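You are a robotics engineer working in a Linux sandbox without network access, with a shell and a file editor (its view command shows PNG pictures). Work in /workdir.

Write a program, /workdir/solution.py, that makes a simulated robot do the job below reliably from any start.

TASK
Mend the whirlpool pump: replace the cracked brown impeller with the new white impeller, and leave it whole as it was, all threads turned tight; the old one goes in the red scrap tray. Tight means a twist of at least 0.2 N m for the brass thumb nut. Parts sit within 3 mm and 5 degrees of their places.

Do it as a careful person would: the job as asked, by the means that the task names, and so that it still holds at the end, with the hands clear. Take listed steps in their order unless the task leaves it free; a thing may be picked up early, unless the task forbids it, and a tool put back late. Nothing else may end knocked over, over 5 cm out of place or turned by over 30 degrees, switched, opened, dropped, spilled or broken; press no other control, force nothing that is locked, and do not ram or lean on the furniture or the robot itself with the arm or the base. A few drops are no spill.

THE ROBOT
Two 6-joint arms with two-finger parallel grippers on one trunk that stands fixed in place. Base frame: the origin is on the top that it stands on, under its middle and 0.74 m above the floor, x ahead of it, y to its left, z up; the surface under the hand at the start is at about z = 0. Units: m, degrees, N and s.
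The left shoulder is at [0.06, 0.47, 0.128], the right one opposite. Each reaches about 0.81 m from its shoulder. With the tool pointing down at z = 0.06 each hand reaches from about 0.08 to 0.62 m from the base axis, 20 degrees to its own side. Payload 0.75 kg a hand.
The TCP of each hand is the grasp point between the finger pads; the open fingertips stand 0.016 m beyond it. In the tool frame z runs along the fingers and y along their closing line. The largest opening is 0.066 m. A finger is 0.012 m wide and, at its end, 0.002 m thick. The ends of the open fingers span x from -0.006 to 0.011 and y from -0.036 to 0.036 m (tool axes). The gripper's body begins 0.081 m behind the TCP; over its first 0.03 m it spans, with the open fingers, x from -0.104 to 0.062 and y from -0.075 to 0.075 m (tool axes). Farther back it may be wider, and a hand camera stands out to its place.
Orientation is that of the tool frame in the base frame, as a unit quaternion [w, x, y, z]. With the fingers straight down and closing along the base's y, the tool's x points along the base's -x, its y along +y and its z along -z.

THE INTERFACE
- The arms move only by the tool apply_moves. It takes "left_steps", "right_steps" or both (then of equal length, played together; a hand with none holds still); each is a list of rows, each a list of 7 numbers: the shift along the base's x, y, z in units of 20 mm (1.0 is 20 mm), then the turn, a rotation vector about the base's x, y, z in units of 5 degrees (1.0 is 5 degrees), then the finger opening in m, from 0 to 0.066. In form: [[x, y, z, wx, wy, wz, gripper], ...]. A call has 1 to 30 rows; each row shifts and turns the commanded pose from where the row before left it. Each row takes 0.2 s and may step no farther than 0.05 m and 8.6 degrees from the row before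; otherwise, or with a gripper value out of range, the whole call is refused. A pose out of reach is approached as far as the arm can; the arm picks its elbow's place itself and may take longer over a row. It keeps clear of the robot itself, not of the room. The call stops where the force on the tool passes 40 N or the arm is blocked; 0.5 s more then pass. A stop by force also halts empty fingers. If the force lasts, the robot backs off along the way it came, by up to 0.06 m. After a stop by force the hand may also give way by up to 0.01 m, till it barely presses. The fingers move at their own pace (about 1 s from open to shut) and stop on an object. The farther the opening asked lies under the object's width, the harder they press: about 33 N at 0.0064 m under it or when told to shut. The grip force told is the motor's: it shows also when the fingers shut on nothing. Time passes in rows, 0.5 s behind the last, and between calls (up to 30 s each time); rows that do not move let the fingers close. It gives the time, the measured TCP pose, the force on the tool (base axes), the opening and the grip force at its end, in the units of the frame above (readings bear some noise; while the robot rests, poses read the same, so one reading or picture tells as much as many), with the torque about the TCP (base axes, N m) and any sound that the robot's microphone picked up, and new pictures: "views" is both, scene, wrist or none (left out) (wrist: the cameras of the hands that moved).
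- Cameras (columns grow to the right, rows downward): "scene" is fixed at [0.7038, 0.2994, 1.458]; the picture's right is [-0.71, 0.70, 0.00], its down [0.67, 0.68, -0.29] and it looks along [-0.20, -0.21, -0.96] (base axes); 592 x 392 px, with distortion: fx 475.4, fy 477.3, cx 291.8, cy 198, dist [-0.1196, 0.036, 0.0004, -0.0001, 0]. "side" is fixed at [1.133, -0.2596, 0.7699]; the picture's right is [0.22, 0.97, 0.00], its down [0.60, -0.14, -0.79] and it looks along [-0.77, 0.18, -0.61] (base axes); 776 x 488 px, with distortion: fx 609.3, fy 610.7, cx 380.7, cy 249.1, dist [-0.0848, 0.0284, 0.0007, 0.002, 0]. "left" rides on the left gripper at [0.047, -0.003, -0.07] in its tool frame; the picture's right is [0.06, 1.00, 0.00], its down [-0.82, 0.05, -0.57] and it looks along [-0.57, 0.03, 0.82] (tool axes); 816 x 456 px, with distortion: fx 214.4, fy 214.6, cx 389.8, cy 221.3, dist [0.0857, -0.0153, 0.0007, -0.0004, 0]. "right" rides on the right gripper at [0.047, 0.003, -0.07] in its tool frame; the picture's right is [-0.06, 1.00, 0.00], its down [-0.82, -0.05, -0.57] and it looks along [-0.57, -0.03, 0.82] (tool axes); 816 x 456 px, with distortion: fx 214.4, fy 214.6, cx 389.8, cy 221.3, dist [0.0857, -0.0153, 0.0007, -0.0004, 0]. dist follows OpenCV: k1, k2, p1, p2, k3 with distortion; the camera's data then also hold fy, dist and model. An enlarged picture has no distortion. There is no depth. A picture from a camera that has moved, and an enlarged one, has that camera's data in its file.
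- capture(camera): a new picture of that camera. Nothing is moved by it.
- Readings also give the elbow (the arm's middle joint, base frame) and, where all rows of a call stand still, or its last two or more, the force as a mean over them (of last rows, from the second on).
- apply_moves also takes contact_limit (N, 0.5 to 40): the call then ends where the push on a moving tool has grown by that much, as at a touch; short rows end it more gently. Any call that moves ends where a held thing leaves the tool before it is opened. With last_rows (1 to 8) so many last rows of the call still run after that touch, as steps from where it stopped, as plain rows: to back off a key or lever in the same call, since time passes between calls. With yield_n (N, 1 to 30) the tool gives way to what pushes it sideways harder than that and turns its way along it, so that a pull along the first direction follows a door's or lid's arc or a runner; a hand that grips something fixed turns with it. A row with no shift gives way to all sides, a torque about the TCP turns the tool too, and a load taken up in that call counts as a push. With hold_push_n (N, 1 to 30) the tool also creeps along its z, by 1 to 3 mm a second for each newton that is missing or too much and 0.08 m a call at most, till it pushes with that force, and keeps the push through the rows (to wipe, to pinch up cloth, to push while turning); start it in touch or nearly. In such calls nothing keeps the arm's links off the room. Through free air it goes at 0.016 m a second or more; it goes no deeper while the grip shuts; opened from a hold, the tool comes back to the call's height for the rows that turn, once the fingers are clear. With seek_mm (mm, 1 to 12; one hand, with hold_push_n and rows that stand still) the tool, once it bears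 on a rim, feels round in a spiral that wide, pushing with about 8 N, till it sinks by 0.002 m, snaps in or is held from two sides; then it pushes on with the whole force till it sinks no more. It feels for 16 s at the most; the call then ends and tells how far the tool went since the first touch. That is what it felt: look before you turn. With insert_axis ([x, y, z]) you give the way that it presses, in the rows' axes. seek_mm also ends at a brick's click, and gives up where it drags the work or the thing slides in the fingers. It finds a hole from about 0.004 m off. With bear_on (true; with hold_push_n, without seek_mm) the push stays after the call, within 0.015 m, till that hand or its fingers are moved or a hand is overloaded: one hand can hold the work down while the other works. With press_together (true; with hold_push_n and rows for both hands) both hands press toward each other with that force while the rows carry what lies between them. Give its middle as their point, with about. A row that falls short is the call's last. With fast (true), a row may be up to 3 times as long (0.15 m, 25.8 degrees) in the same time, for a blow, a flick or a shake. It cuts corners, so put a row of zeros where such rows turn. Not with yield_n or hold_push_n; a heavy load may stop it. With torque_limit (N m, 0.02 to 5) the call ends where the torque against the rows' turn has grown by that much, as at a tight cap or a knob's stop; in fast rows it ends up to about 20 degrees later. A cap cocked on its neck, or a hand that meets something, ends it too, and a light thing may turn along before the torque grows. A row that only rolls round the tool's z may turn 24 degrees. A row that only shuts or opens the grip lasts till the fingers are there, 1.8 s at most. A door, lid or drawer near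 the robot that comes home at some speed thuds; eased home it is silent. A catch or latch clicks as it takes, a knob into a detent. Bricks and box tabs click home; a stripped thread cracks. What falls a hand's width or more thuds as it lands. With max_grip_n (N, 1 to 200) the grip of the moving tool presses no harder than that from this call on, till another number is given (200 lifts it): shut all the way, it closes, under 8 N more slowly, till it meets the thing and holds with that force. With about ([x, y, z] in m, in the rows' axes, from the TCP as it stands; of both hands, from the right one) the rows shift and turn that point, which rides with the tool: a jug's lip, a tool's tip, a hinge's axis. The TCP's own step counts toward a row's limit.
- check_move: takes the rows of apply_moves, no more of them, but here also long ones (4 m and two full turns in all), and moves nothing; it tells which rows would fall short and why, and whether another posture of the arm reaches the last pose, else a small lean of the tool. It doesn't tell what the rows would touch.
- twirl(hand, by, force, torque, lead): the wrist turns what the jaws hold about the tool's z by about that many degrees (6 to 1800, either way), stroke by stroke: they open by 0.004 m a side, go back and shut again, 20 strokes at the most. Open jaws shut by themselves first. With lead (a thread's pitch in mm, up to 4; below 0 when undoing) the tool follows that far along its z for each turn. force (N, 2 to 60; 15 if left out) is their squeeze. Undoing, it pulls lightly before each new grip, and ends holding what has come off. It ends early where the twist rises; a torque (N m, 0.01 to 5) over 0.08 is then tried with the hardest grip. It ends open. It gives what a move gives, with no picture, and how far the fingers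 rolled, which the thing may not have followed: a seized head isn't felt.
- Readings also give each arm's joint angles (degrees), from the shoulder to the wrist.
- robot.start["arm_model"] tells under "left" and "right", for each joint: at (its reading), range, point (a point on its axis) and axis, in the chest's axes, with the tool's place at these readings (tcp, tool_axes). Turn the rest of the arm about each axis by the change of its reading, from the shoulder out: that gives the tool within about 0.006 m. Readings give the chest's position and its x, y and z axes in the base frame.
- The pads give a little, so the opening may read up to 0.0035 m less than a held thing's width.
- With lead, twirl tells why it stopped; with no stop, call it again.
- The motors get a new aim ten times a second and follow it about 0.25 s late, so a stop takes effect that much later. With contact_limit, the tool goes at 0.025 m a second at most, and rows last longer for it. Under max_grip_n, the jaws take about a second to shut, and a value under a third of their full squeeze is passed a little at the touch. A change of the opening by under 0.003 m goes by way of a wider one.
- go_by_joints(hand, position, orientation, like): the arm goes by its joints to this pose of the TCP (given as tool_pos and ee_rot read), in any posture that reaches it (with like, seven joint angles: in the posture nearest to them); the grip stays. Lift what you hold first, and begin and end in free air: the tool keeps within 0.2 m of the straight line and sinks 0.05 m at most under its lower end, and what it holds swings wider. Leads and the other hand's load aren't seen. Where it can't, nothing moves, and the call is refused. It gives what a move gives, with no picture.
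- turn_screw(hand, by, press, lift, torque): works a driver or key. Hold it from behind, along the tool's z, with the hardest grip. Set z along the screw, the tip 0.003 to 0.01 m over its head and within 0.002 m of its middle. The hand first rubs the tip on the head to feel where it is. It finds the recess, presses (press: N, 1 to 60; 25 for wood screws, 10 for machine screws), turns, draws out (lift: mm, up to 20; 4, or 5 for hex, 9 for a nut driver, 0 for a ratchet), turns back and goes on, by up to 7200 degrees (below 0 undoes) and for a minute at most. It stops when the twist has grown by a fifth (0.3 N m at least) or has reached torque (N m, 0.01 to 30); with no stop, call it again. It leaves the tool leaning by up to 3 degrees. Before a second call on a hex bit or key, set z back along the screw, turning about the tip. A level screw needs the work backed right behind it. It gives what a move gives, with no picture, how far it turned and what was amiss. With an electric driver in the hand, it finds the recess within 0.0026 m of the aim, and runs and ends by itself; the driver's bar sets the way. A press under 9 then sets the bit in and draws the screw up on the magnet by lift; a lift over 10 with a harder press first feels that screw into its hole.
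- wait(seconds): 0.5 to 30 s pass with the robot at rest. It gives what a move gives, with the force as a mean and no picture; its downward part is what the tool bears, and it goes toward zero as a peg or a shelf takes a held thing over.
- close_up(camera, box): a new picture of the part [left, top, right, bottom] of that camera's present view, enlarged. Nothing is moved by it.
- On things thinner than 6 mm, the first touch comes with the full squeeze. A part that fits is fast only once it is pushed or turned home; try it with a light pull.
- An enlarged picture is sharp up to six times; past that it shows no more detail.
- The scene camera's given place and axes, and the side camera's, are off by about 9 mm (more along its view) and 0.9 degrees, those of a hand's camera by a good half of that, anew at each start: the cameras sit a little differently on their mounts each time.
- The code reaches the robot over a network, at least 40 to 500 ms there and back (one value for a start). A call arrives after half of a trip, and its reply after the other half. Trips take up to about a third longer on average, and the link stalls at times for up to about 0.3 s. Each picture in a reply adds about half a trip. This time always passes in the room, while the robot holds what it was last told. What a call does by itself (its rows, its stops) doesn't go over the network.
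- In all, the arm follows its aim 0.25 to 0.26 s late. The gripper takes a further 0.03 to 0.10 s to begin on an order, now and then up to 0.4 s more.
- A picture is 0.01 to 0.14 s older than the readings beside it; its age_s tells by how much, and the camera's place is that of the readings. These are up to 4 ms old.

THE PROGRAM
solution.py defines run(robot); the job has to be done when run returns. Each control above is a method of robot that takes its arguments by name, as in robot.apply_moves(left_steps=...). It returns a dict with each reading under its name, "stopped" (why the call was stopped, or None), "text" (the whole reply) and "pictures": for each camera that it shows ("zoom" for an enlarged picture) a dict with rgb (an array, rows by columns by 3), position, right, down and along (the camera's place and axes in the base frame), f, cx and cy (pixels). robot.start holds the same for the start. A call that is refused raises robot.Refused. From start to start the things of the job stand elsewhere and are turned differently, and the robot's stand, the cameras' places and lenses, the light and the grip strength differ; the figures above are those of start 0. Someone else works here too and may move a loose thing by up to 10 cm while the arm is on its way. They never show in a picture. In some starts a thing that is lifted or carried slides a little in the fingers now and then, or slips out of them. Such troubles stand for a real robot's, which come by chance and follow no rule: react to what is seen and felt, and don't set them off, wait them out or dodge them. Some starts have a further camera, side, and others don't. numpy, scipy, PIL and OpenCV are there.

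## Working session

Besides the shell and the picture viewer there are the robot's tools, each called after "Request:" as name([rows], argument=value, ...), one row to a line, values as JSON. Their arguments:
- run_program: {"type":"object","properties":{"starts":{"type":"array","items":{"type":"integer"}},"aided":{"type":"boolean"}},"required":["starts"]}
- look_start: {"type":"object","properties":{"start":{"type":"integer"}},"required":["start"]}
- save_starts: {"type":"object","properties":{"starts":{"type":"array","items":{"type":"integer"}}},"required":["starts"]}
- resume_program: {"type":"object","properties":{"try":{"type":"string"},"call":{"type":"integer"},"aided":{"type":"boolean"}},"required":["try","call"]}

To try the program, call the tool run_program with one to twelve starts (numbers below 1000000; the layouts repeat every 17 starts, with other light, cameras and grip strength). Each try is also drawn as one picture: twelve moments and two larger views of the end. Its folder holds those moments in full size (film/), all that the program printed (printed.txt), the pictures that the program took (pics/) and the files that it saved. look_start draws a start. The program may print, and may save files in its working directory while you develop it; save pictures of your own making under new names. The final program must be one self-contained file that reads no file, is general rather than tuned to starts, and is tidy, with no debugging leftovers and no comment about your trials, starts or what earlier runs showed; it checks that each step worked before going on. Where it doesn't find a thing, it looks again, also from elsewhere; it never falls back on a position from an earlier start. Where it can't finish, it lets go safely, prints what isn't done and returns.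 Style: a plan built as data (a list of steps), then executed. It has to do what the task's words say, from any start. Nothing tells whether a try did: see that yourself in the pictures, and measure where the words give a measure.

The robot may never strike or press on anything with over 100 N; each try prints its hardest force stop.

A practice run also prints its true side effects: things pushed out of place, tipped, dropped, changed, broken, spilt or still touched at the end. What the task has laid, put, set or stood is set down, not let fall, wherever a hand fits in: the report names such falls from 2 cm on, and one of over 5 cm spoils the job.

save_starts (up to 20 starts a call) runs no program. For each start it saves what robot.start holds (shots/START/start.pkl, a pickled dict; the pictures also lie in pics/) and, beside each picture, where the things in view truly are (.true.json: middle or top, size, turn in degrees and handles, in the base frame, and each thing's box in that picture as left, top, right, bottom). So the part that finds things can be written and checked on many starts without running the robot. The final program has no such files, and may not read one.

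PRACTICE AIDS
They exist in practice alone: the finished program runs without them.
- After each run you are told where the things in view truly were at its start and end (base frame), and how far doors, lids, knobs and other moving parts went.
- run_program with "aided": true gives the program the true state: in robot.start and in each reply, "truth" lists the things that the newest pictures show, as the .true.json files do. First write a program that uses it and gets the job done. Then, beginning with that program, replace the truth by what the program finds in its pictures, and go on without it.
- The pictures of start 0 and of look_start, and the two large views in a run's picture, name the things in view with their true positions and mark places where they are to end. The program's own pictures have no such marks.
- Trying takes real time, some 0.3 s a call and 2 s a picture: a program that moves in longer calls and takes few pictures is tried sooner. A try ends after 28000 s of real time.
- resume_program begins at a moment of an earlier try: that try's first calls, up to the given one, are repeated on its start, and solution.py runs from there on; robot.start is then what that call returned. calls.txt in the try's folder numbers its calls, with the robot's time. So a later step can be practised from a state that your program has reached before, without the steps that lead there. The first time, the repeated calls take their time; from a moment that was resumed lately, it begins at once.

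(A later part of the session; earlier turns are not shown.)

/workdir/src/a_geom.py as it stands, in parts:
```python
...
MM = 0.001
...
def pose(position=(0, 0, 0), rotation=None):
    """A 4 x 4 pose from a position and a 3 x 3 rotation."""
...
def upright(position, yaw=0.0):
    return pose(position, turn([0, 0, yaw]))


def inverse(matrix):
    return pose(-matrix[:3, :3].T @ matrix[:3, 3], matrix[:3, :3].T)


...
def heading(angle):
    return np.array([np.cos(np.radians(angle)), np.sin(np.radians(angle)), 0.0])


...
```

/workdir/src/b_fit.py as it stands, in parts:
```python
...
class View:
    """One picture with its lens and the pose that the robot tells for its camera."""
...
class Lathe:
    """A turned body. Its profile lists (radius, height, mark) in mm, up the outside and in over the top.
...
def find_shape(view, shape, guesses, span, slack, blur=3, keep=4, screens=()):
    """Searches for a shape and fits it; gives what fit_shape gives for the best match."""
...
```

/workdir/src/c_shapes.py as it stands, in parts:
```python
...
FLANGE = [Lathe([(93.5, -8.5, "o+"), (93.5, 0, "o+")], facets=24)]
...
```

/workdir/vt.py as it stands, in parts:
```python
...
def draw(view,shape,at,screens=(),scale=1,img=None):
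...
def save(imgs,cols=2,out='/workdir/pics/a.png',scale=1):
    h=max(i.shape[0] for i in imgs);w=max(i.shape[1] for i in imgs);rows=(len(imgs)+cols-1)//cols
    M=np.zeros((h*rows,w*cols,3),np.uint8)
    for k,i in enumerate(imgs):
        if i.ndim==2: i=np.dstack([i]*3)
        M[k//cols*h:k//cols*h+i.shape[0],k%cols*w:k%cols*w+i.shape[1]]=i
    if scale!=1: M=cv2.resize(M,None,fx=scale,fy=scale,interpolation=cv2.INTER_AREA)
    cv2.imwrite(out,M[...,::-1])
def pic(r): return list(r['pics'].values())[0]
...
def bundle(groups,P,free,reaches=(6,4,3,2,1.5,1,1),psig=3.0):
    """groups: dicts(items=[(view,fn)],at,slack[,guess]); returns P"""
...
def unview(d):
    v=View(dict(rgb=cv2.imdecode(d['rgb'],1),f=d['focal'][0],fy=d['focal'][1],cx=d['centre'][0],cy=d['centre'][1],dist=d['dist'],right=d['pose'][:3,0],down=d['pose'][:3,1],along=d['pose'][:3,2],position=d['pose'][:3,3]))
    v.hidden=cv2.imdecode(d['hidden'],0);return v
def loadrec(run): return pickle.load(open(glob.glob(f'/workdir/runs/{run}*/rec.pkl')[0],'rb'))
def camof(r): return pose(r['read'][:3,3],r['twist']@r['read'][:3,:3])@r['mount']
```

```bash
cd /workdir; ls runs | tail -1; cut -c1-200 runs/013*/printed.txt | head -60
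```

```text
013_start0
sync     l t 724.0 p [287.5  53.8 227.3] lag [ 0.  -0.2 -2.4] [ 0.4  0.2 -0. ] w 0.066 F [0.8, -2.4, 5.3] T [0.1, 0.09, -0.01] 
sync     r t 725.1 p [ 299.3 -472.7  335.1] lag [ 0.1  0.  -0.3] [0. 0. 0.] w 0.0661 F [-0.5, 0.2, 4.0] T [0.0, -0.04, -0.05] 
    c0 pump 0.83 592 twist [-2.5 -0.1  0. ] [297.9  37.7 135.3] yaw 117.6 ax [-0.  0.]
      miss [ 2.7  1.4 -3.3] [0.49 0.2  0.1 ] lag [-2.7 -1.4  3.3] [1.7, -4.0, 5.8]
      miss [-1.1 -0.6  0.7] [-0.21 -0.32 -0.05] lag [-1.6 -0.8  2.5] [1.9, -2.8, 5.4]
      miss [ 0.2  0.7 -0.4] [0.14 0.28 0.1 ] lag [-1.8 -1.5  2.9] [2.3, -3.1, 7.2]
      miss [-0.7 -1.  -1. ] [ 0.12  0.02 -0.05] lag [-1.1 -0.5  4. ] [-1.9, 3.7, 0.5]
      miss [-0.1  0.2  1.2] [ 0.1  -0.24 -0.3 ] lag [-1.  -0.7  2.7] [2.0, -3.0, 5.8]
      miss [ 1.  -0.6 -0.1] [-0.04 -0.01  0.26] lag [-2.1 -0.1  2.8] [0.9, -2.7, 5.7]
    c1 pump 0.81 641 twist [-2.6 -0.1  0. ] [298.2  38.1 135. ] yaw 117.7 ax [0. 0.]
      miss [-0.2  0.5 -0.5] [-0.23  0.11 -0.06] lag [-1.9 -0.6  3.2] [2.1, -2.5, 5.1]
      miss [-0.4  0.   0.6] [-0.07  0.15 -0.06] lag [-1.5 -0.7  2.6] [2.2, -1.8, 6.0]
      miss [-0.4  0.3 -1.1] [ 0.27 -0.18 -0.05] lag [-1.1 -1.   3.7] [1.1, -2.3, 5.1]
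    c2 pump 0.79 415 twist [-2.5 -0.1  0. ] [297.9  38.6 135.3] yaw 117.6 ax [-0. -0.]
shut     l t 749.0 p [297.5  38.2 184.1] lag [ 0.8  0.8 -4.5] [ 0.6  0.1 -0.1] w 0.0496 F [-1.0, 0.1, 4.3] T [0.17, -0.23, -0.01] 
    c3 pump 0.77 384 twist [-2.6 -0.   0. ] [297.5  38.3 134.8] yaw 117.5 ax [0. 0.]
lift     l t 751.6 p [297.   39.1 187.4] lag [  0.3   1.7 -10.2] [1.1 0.4 0.1] w 0.0496 F [-8.6, 16.3, -9.6] T [-0.23, -0.25, 0.02] 
lift     l t 753.3 p [297.2  39.  196.8] lag [ 0.5  1.6 -9.8] [1.1 0.4 0.1] w 0.0496 F [-9.9, 18.1, -10.9] T [-0.2, -0.27, 0.02] 
lift     l t 755.1 p [296.8  39.7 205.8] lag [ 0.1  2.3 -9.8] [1.2 0.6 0.1] w 0.0496 F [-11.0, 18.8, -10.8] T [-0.15, -0.25, 0.02] 
lift     l t 756.9 p [296.9  39.1 215.3] lag [ 0.2  1.7 -9.3] [1.2 0.6 0.1] w 0.0496 F [-10.1, 19.2, -10.7] T [-0.15, -0.21, 0.0] 
lift     l t 758.7 p [297.3  38.4 225. ] lag [ 0.6  1.  -8.6] [1.1 0.7 0.1] w 0.0496 F [-9.8, 20.4, -11.4] T [-0.19, -0.18, 0.0] 
    lifted in hand 0.78 357 moved [-0.4  0.  -0. ] yaw -0.0 ax [0.5 0. ]
    TRUTH ('cover', [([0.293, 0.035, 0.208], 118.0, 0)]) ('motor', [([0.294, 0.035, 0.081], 119.0, 0)])
         l t 761.6 p [298.4  36.6 208.9] lag [  1.7  -0.8 -12.7] [ 1.5  0.7 -0.1] w 0.0496 F [7.2, -14.8, 5.4] T [0.26, 0.04, 0.01] 
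    low in hand 0.80 357 moved [-0. -0.  0.] yaw 0.0 ax [ 0. -0.]
         l t 763.6 p [298.2  37.1 203.1] lag [  1.5  -0.3 -10.5] [1.5 0.7 0.1] w 0.0496 F [9.3, -16.4, 10.4] T [0.08, 0.13, 0.05] 
    low in hand 0.78 362 moved [-0.4 -0.  -0. ] yaw 0.0 ax [0.6 0.1]
    aside in hand 0.76 362 moved [-0.1 -0.  -0.1] yaw 0.0 ax [0.1 0. ]
    aside in hand 0.80 362 moved [-0.   0.1  0.1] yaw -0.0 ax [ 0.  -0.1]
above    l t 776.6 p [-97.8 169.5  74.7] lag [ 2.2 -0.5 -0.3] [ 0.4 -0.4  0.4] w 0.0496 F [-0.4, -2.1, 3.2] T [0.11, -0.17, -0.05] 
    table in hand 0.76 373 moved [-1.   0.2  0. ] yaw -0.1 ax [ 1.5 -0.3]
stopped in row 7 (left hand): the force on the tool changed by as much as was asked; the commanded pose now lies on the row's line, as far along as the tool got
touch    l t 779.7 p [-98.3 170.2  49.1] lag [0. 0. 0.] [0. 0. 0.] w 0.0496 F [1.0, 3.3, -2.4] T [-0.38, 0.05, -0.09] stopped in row 7 (left hand): the force on the tool changed by as much as was aske
rest     l t 781.0 p [-98.2 170.4  49.3] lag [0.1 0.2 0.2] [ 0.1 -0.1 -0. ] w 0.0496 F [0.2, 2.8, -2.3] T [-0.09, -0.05, -0.04] 
open     l t 782.3 p [-98.1 170.3  49.3] lag [0.2 0.1 0.2] [ 0.1 -0.1  0.5] w 0.0663 F [0.1, 2.3, -1.9] T [-0.01, 0.15, 0.05] 
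    TRUTH ('cover', [([-0.107, 0.166, 0.032], 63.0, 0)])
    old pump 0.86 85 twist [-2.8  0.4  0. ] [297.8  38.9 134.7] yaw 117.5 ax [-0.  0.]
    old pump 0.90 86 twist [-2.1  0.2  0. ] [297.4  37.7 134.7] yaw 117.5 ax [0. 0.]
    old pump 0.90 87 twist [-2.6  0.   0. ] [297.8  38.4 134.5] yaw 117.5 ax [-0. -0.]
      miss [ 0.5 -3.4  7.7] [-1.09 -0.45  0.53] lag [-1.7  2.4 -4. ] [0.8, -1.7, 5.7]
      miss [-0.5 -0.2  0.1] [ 0.32 -0.1  -0.05] lag [-1.2  2.6 -4.1] [0.8, -2.8, 4.6]
      miss [-0.4  0.3  0.2] [-0.33  0.15  0.  ] lag [-0.9  2.3 -4.3] [2.1, -2.3, 5.5]
shut     l t 812.0 p [298.   38.9 171.1] lag [ 1.5 -2.1  2.7] [-0.3 -0.4  0.4] w 0.023 F [0.4, 0.9, 4.4] T [-0.04, 0.09, -0.02] 
lift     l t 813.5 p [298.   38.9 171.2] lag [ 1.5 -2.1 -2.2] [-0.2 -0.5  0.4] w 0.023 F [-6.5, 13.0, -7.4] T [-0.37, -0.16, 0.0] 
lift     l t 814.9 p [298.   38.8 171.2] lag [ 1.5 -2.2 -7.2] [ 0.4 -0.2  0.4] w 0.023 F [-7.9, 14.9, -13.5] T [-0.36, -0.18, 0.0] 
lift     l t 816.2 p [297.8  39.2 177.2] lag [ 1.3 -1.8 -6.2] [ 0.6 -0.1  0.4] w 0.023 F [-5.6, 12.3, -7.8] T [-0.28, -0.07, -0.01]  heard: pop
lift     l t 817.6 p [297.8  39.3 183. ] lag [ 1.3 -1.7 -5.4] [ 0.4 -0.2  0.4] w 0.023 F [-4.6, 11.5, -8.5] T [-0.27, -0.22, -0.06] 
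    imp in hand 0.85 121 moved [-0.2 -0.4 -0.2] yaw 0.0 ax [-0.3  0. ]
lift     l t 819.7 p [297.7  39.3 188.1] lag [ 1.2 -1.7 -5.3] [ 0.4 -0.2  0.4] w 0.023 F [-6.8, 11.8, -8.9] T [-0.26, -0.18, -0.01] 
lift     l t 821.0 p [297.3  39.8 196.3] lag [ 0.8 -1.2 -2.1] [ 0.3 -0.2  0.5] w 0.023 F [-8.3, 15.1, -7.0] T [-0.18, -0.17, 0.0] 
lift     l t 822.4 p [297.1  40.2 202.4] lag [ 0.6 -0.8 -1. ] [ 0.3 -0.2  0.5] w 0.023 F [-9.8, 17.7, -8.1] T [-0.17, -0.15, 0.0] 
lift     l t 823.8 p [296.7  40.2 206.9] lag [ 0.2 -0.8 -1.5] [ 0.2 -0.3  0.5] w 0.023 F [-9.4, 19.1, -8.5] T [-0.23, -0.17, -0.02] 
    imp in hand 0.84 121 moved [-0.   0.   0.2] yaw -0.0 ax [ 0.5 -0. ]
    TRUTH ('brown', [([0.293, 0.037, 0.191], 118.0, 0)]) ('motor', [([0.294, 0.035, 0.081], 119.0, 0)])
    impaside in hand 0.90 121 moved [-0.  -0.  -0.1] yaw 0.0 ax [-0. -0.]
    impaside in hand 0.85 122 moved [-0.   0.   0.1] yaw 0.0 ax [ 0.1 -0. ]
above    l t 834.8 p [101.3 160.6  66.8] lag [ 1.3 -2.4  6.8] [-0.8 -0.2  0.3] w 0.023 F [0.9, -1.1, 4.4] T [0.18, -0.06, -0.02] 
stopped in row 8 (left hand): the force on the tool changed by as much as was asked; the commanded pose now lies on the row's line, as far along as the tool got
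touch    l t 837.5 p [101.5 159.1  35.7] lag [0. 0. 0.] [0. 0. 0.] w 0.023 F [0.2, 3.5, -0.2] T [-0.35, -0.1, -0.02] stopped in row 8 (left hand): the force on the tool changed by as much as was asked
    bare pump 0.85 73 twist [-2.8  0.4  0. ] [298.1  39.1 134.4] yaw 117.4 ax [-0. -0.]
```

```bash
cd /workdir && export OMP_NUM_THREADS=1; cat > t7.py <<'E'
from vt import *
R=loadrec('013')
print([(i,r['tag']) for i,r in enumerate(R)])
g=lambda i,j=0:unview(R[i]['views'][j]).rgb
save([g(i) for i in(2,4,6,7,8,10)],scale=1)
save([g(13),g(13,1),g(14),g(15),g(22),g(22,1),g(23,1),g(24,1)],out='pics/b.png')
E
python3 t7.py
```

```text
[(0, 'c0'), (1, 'c1'), (2, 'c2'), (3, 'c3'), (4, 'lifted'), (5, 'low'), (6, 'low'), (7, 'aside'), (8, 'aside'), (9, 'table'), (10, 'parkedcover'), (11, 'old'), (12, 'old'), (13, 'old'), (14, 'imp'), (15, 'imp'), (16, 'impaside'), (17, 'impaside'), (18, 'tray'), (19, 'scrapped'), (20, 'bare'), (21, 'bare'), (22, 'bare'), (23, 'scene'), (24, 'side')]
```

View /workdir/pics/a.png

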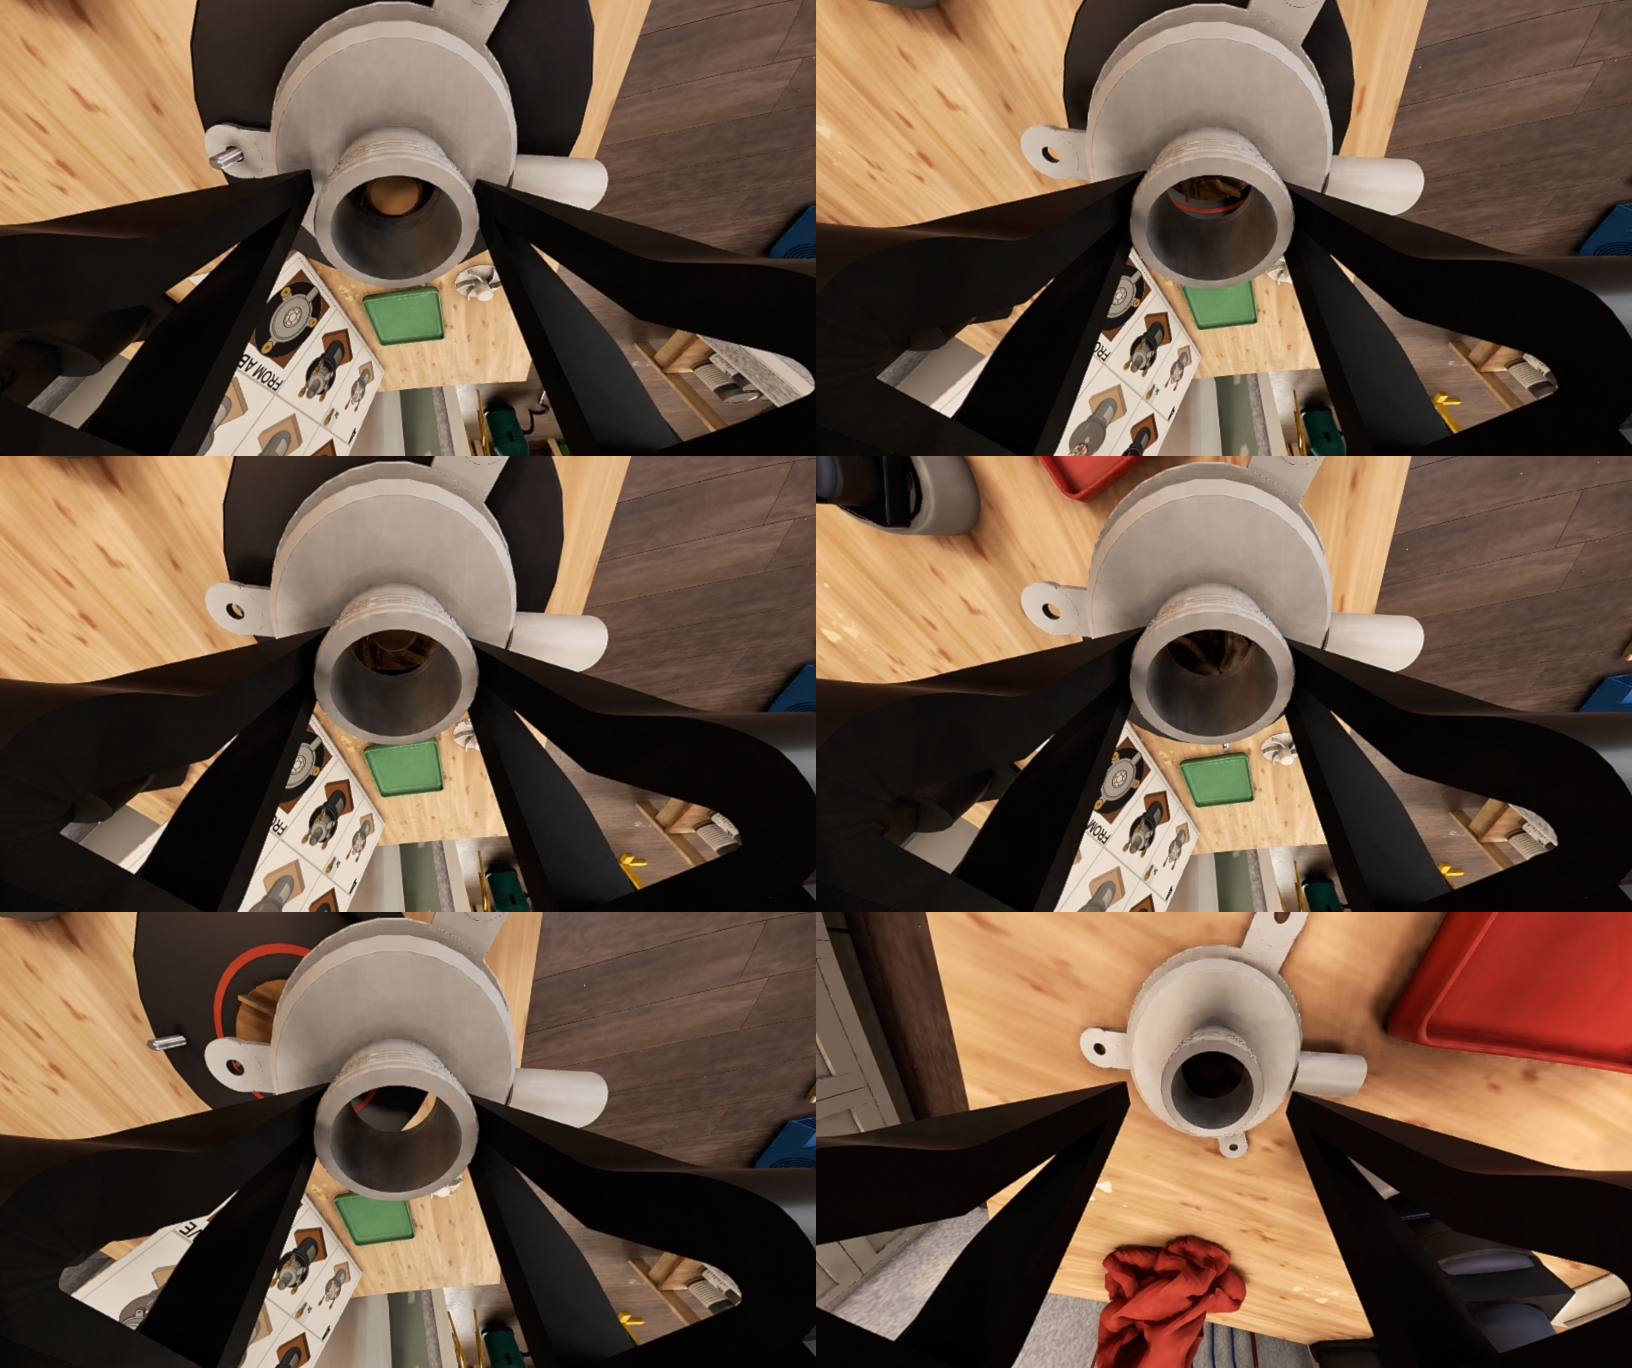

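View /workdir/pics/b.png

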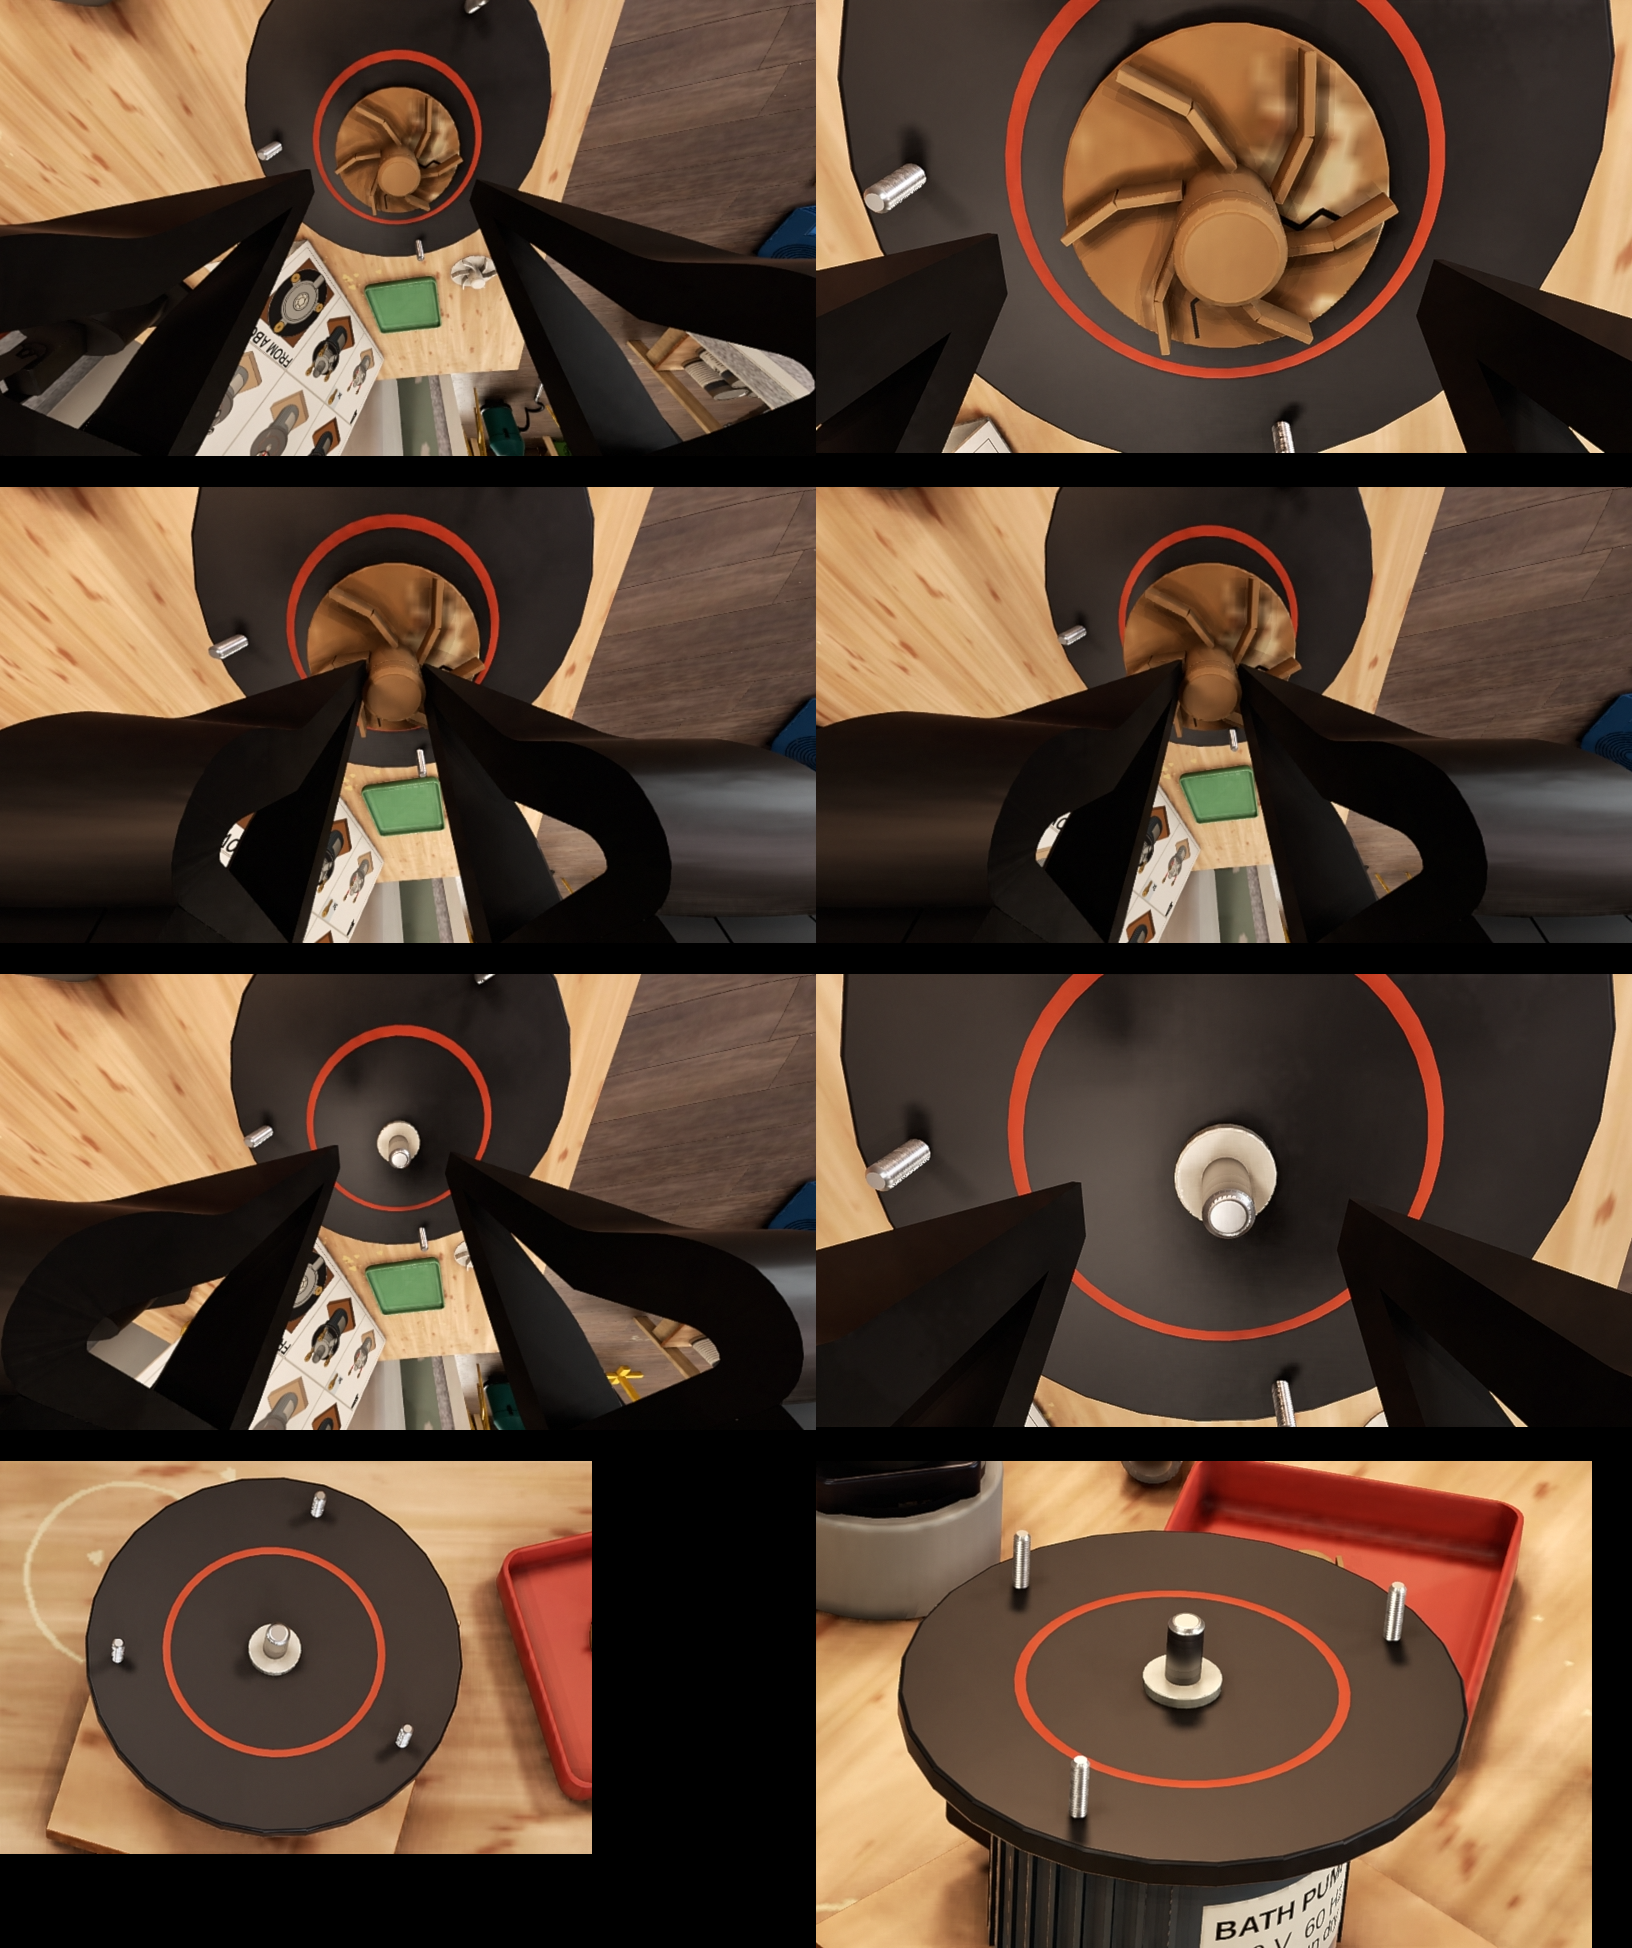

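```bash
cd /workdir && export OMP_NUM_THREADS=1; cat > t8.py <<'E'
from vt import *
R=loadrec('013')
P0=dict(ro=55.5,ri=52.5,rz=0.5,sh=20,sr=3,sc=1,er=12.5,ez=4,hr=5.5,hz=26,hc=1.2,ir=39.9,iz=3,br=11.5,bz=32,bc=1.5,sR=78)
def base(p): return FLANGE+[Lathe([(p['ro'],p['rz'],'e-'),(p['ri'],p['rz'],'e+')],facets=0,solid=False)]+[Lathe([(p['sr'],0,'e-'),(p['sr'],p['sh']-p['sc'],'o-'),(p['sr']-p['sc'],p['sh'],'o-')],upright(heading(a)*p['sR']*MM,a)) for a in(90,-20,200)]
def bare(p): return base(p)+[Lathe([(p['er'],0,'o-'),(p['er'],p['ez'],'o-'),(p['hr'],p['ez'],'x'),(p['hr'],p['hz']-p['hc'],'o'),(p['hr']-p['hc'],p['hz'],'o')])]
def imp(p,z=0): return [Lathe([(p['ir'],0,'o'),(p['ir'],p['iz'],'o'),(p['br'],p['iz'],'x'),(p['br'],14,'x'),(p['br'],p['bz']-p['bc'],'o'),(p['br']-p['bc'],p['bz'],'o')],pose([0,0,z*MM]),facets=32)]
def old(p): return base(p)+imp(p,4)
G=[]
for i in(11,12,13,20,21,22,23,24):
    r=R[i];vs=[unview(v) for v in r['views']];fn=old if i<20 else bare
    if i<23: at=inverse(camof(r))@r['at']
    else: at,_,_=find_shape(vs[1],bare(P0),[inverse(vs[1].pose)@r['at']@pose([0,0,z]) for z in(-.015,0,.015)],0.03,np.array([10,10,10,2,2,2.]),blur=4)
    G.append(dict(items=[(v,fn) for v in vs],at=at,slack=[20,20,20,5,5,5]))
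Q=pickle.load(open('runs/006_start0/rec.pkl','rb'))
for i in(2,5):
    v=View(pic(Q[i]));at,_,_=find_shape(v,imp(P0),[inverse(v.pose)@upright([.561,-.096,z],-178) for z in(-.015,0,.015)],0.03,np.array([10,10,10,1,1,2.]),blur=4)
    G.append(dict(items=[(v,imp)],at=at,slack=[20,20,20,1,1,5]))
P=bundle(G,P0,list(P0),reaches=(8,6,4,3,2,1.5,1,1))
print([round(float(g['share']),2) for g in G])
save([draw(G[k]['items'][j][0],G[k]['items'][j][1](P),G[k]['at']) for k,j in((2,1),(5,1),(7,1),(8,0))])
E
time python3 t8.py
```

```text
ro=55.31(0.06) ri=51.44(0.06) rz=0.50(0.13) sh=20.86(1.98) sr=2.97(0.04) sc=1.17(2.00) er=13.09(0.08) ez=4.00(3.00) hr=5.93(0.09) hz=25.71(2.07) hc=1.94(2.09) ir=40.07(0.08) iz=3.04(0.26) br=11.98(0.05) bz=31.89(2.13) bc=1.61(2.13) sR=77.91(0.13)
[0.9, 0.88, 0.88, 0.86, 0.89, 0.87, 0.84, 0.78, 0.79, 0.85]
real	0m30.748s
user	0m29.323s
sys	0m1.339s
```

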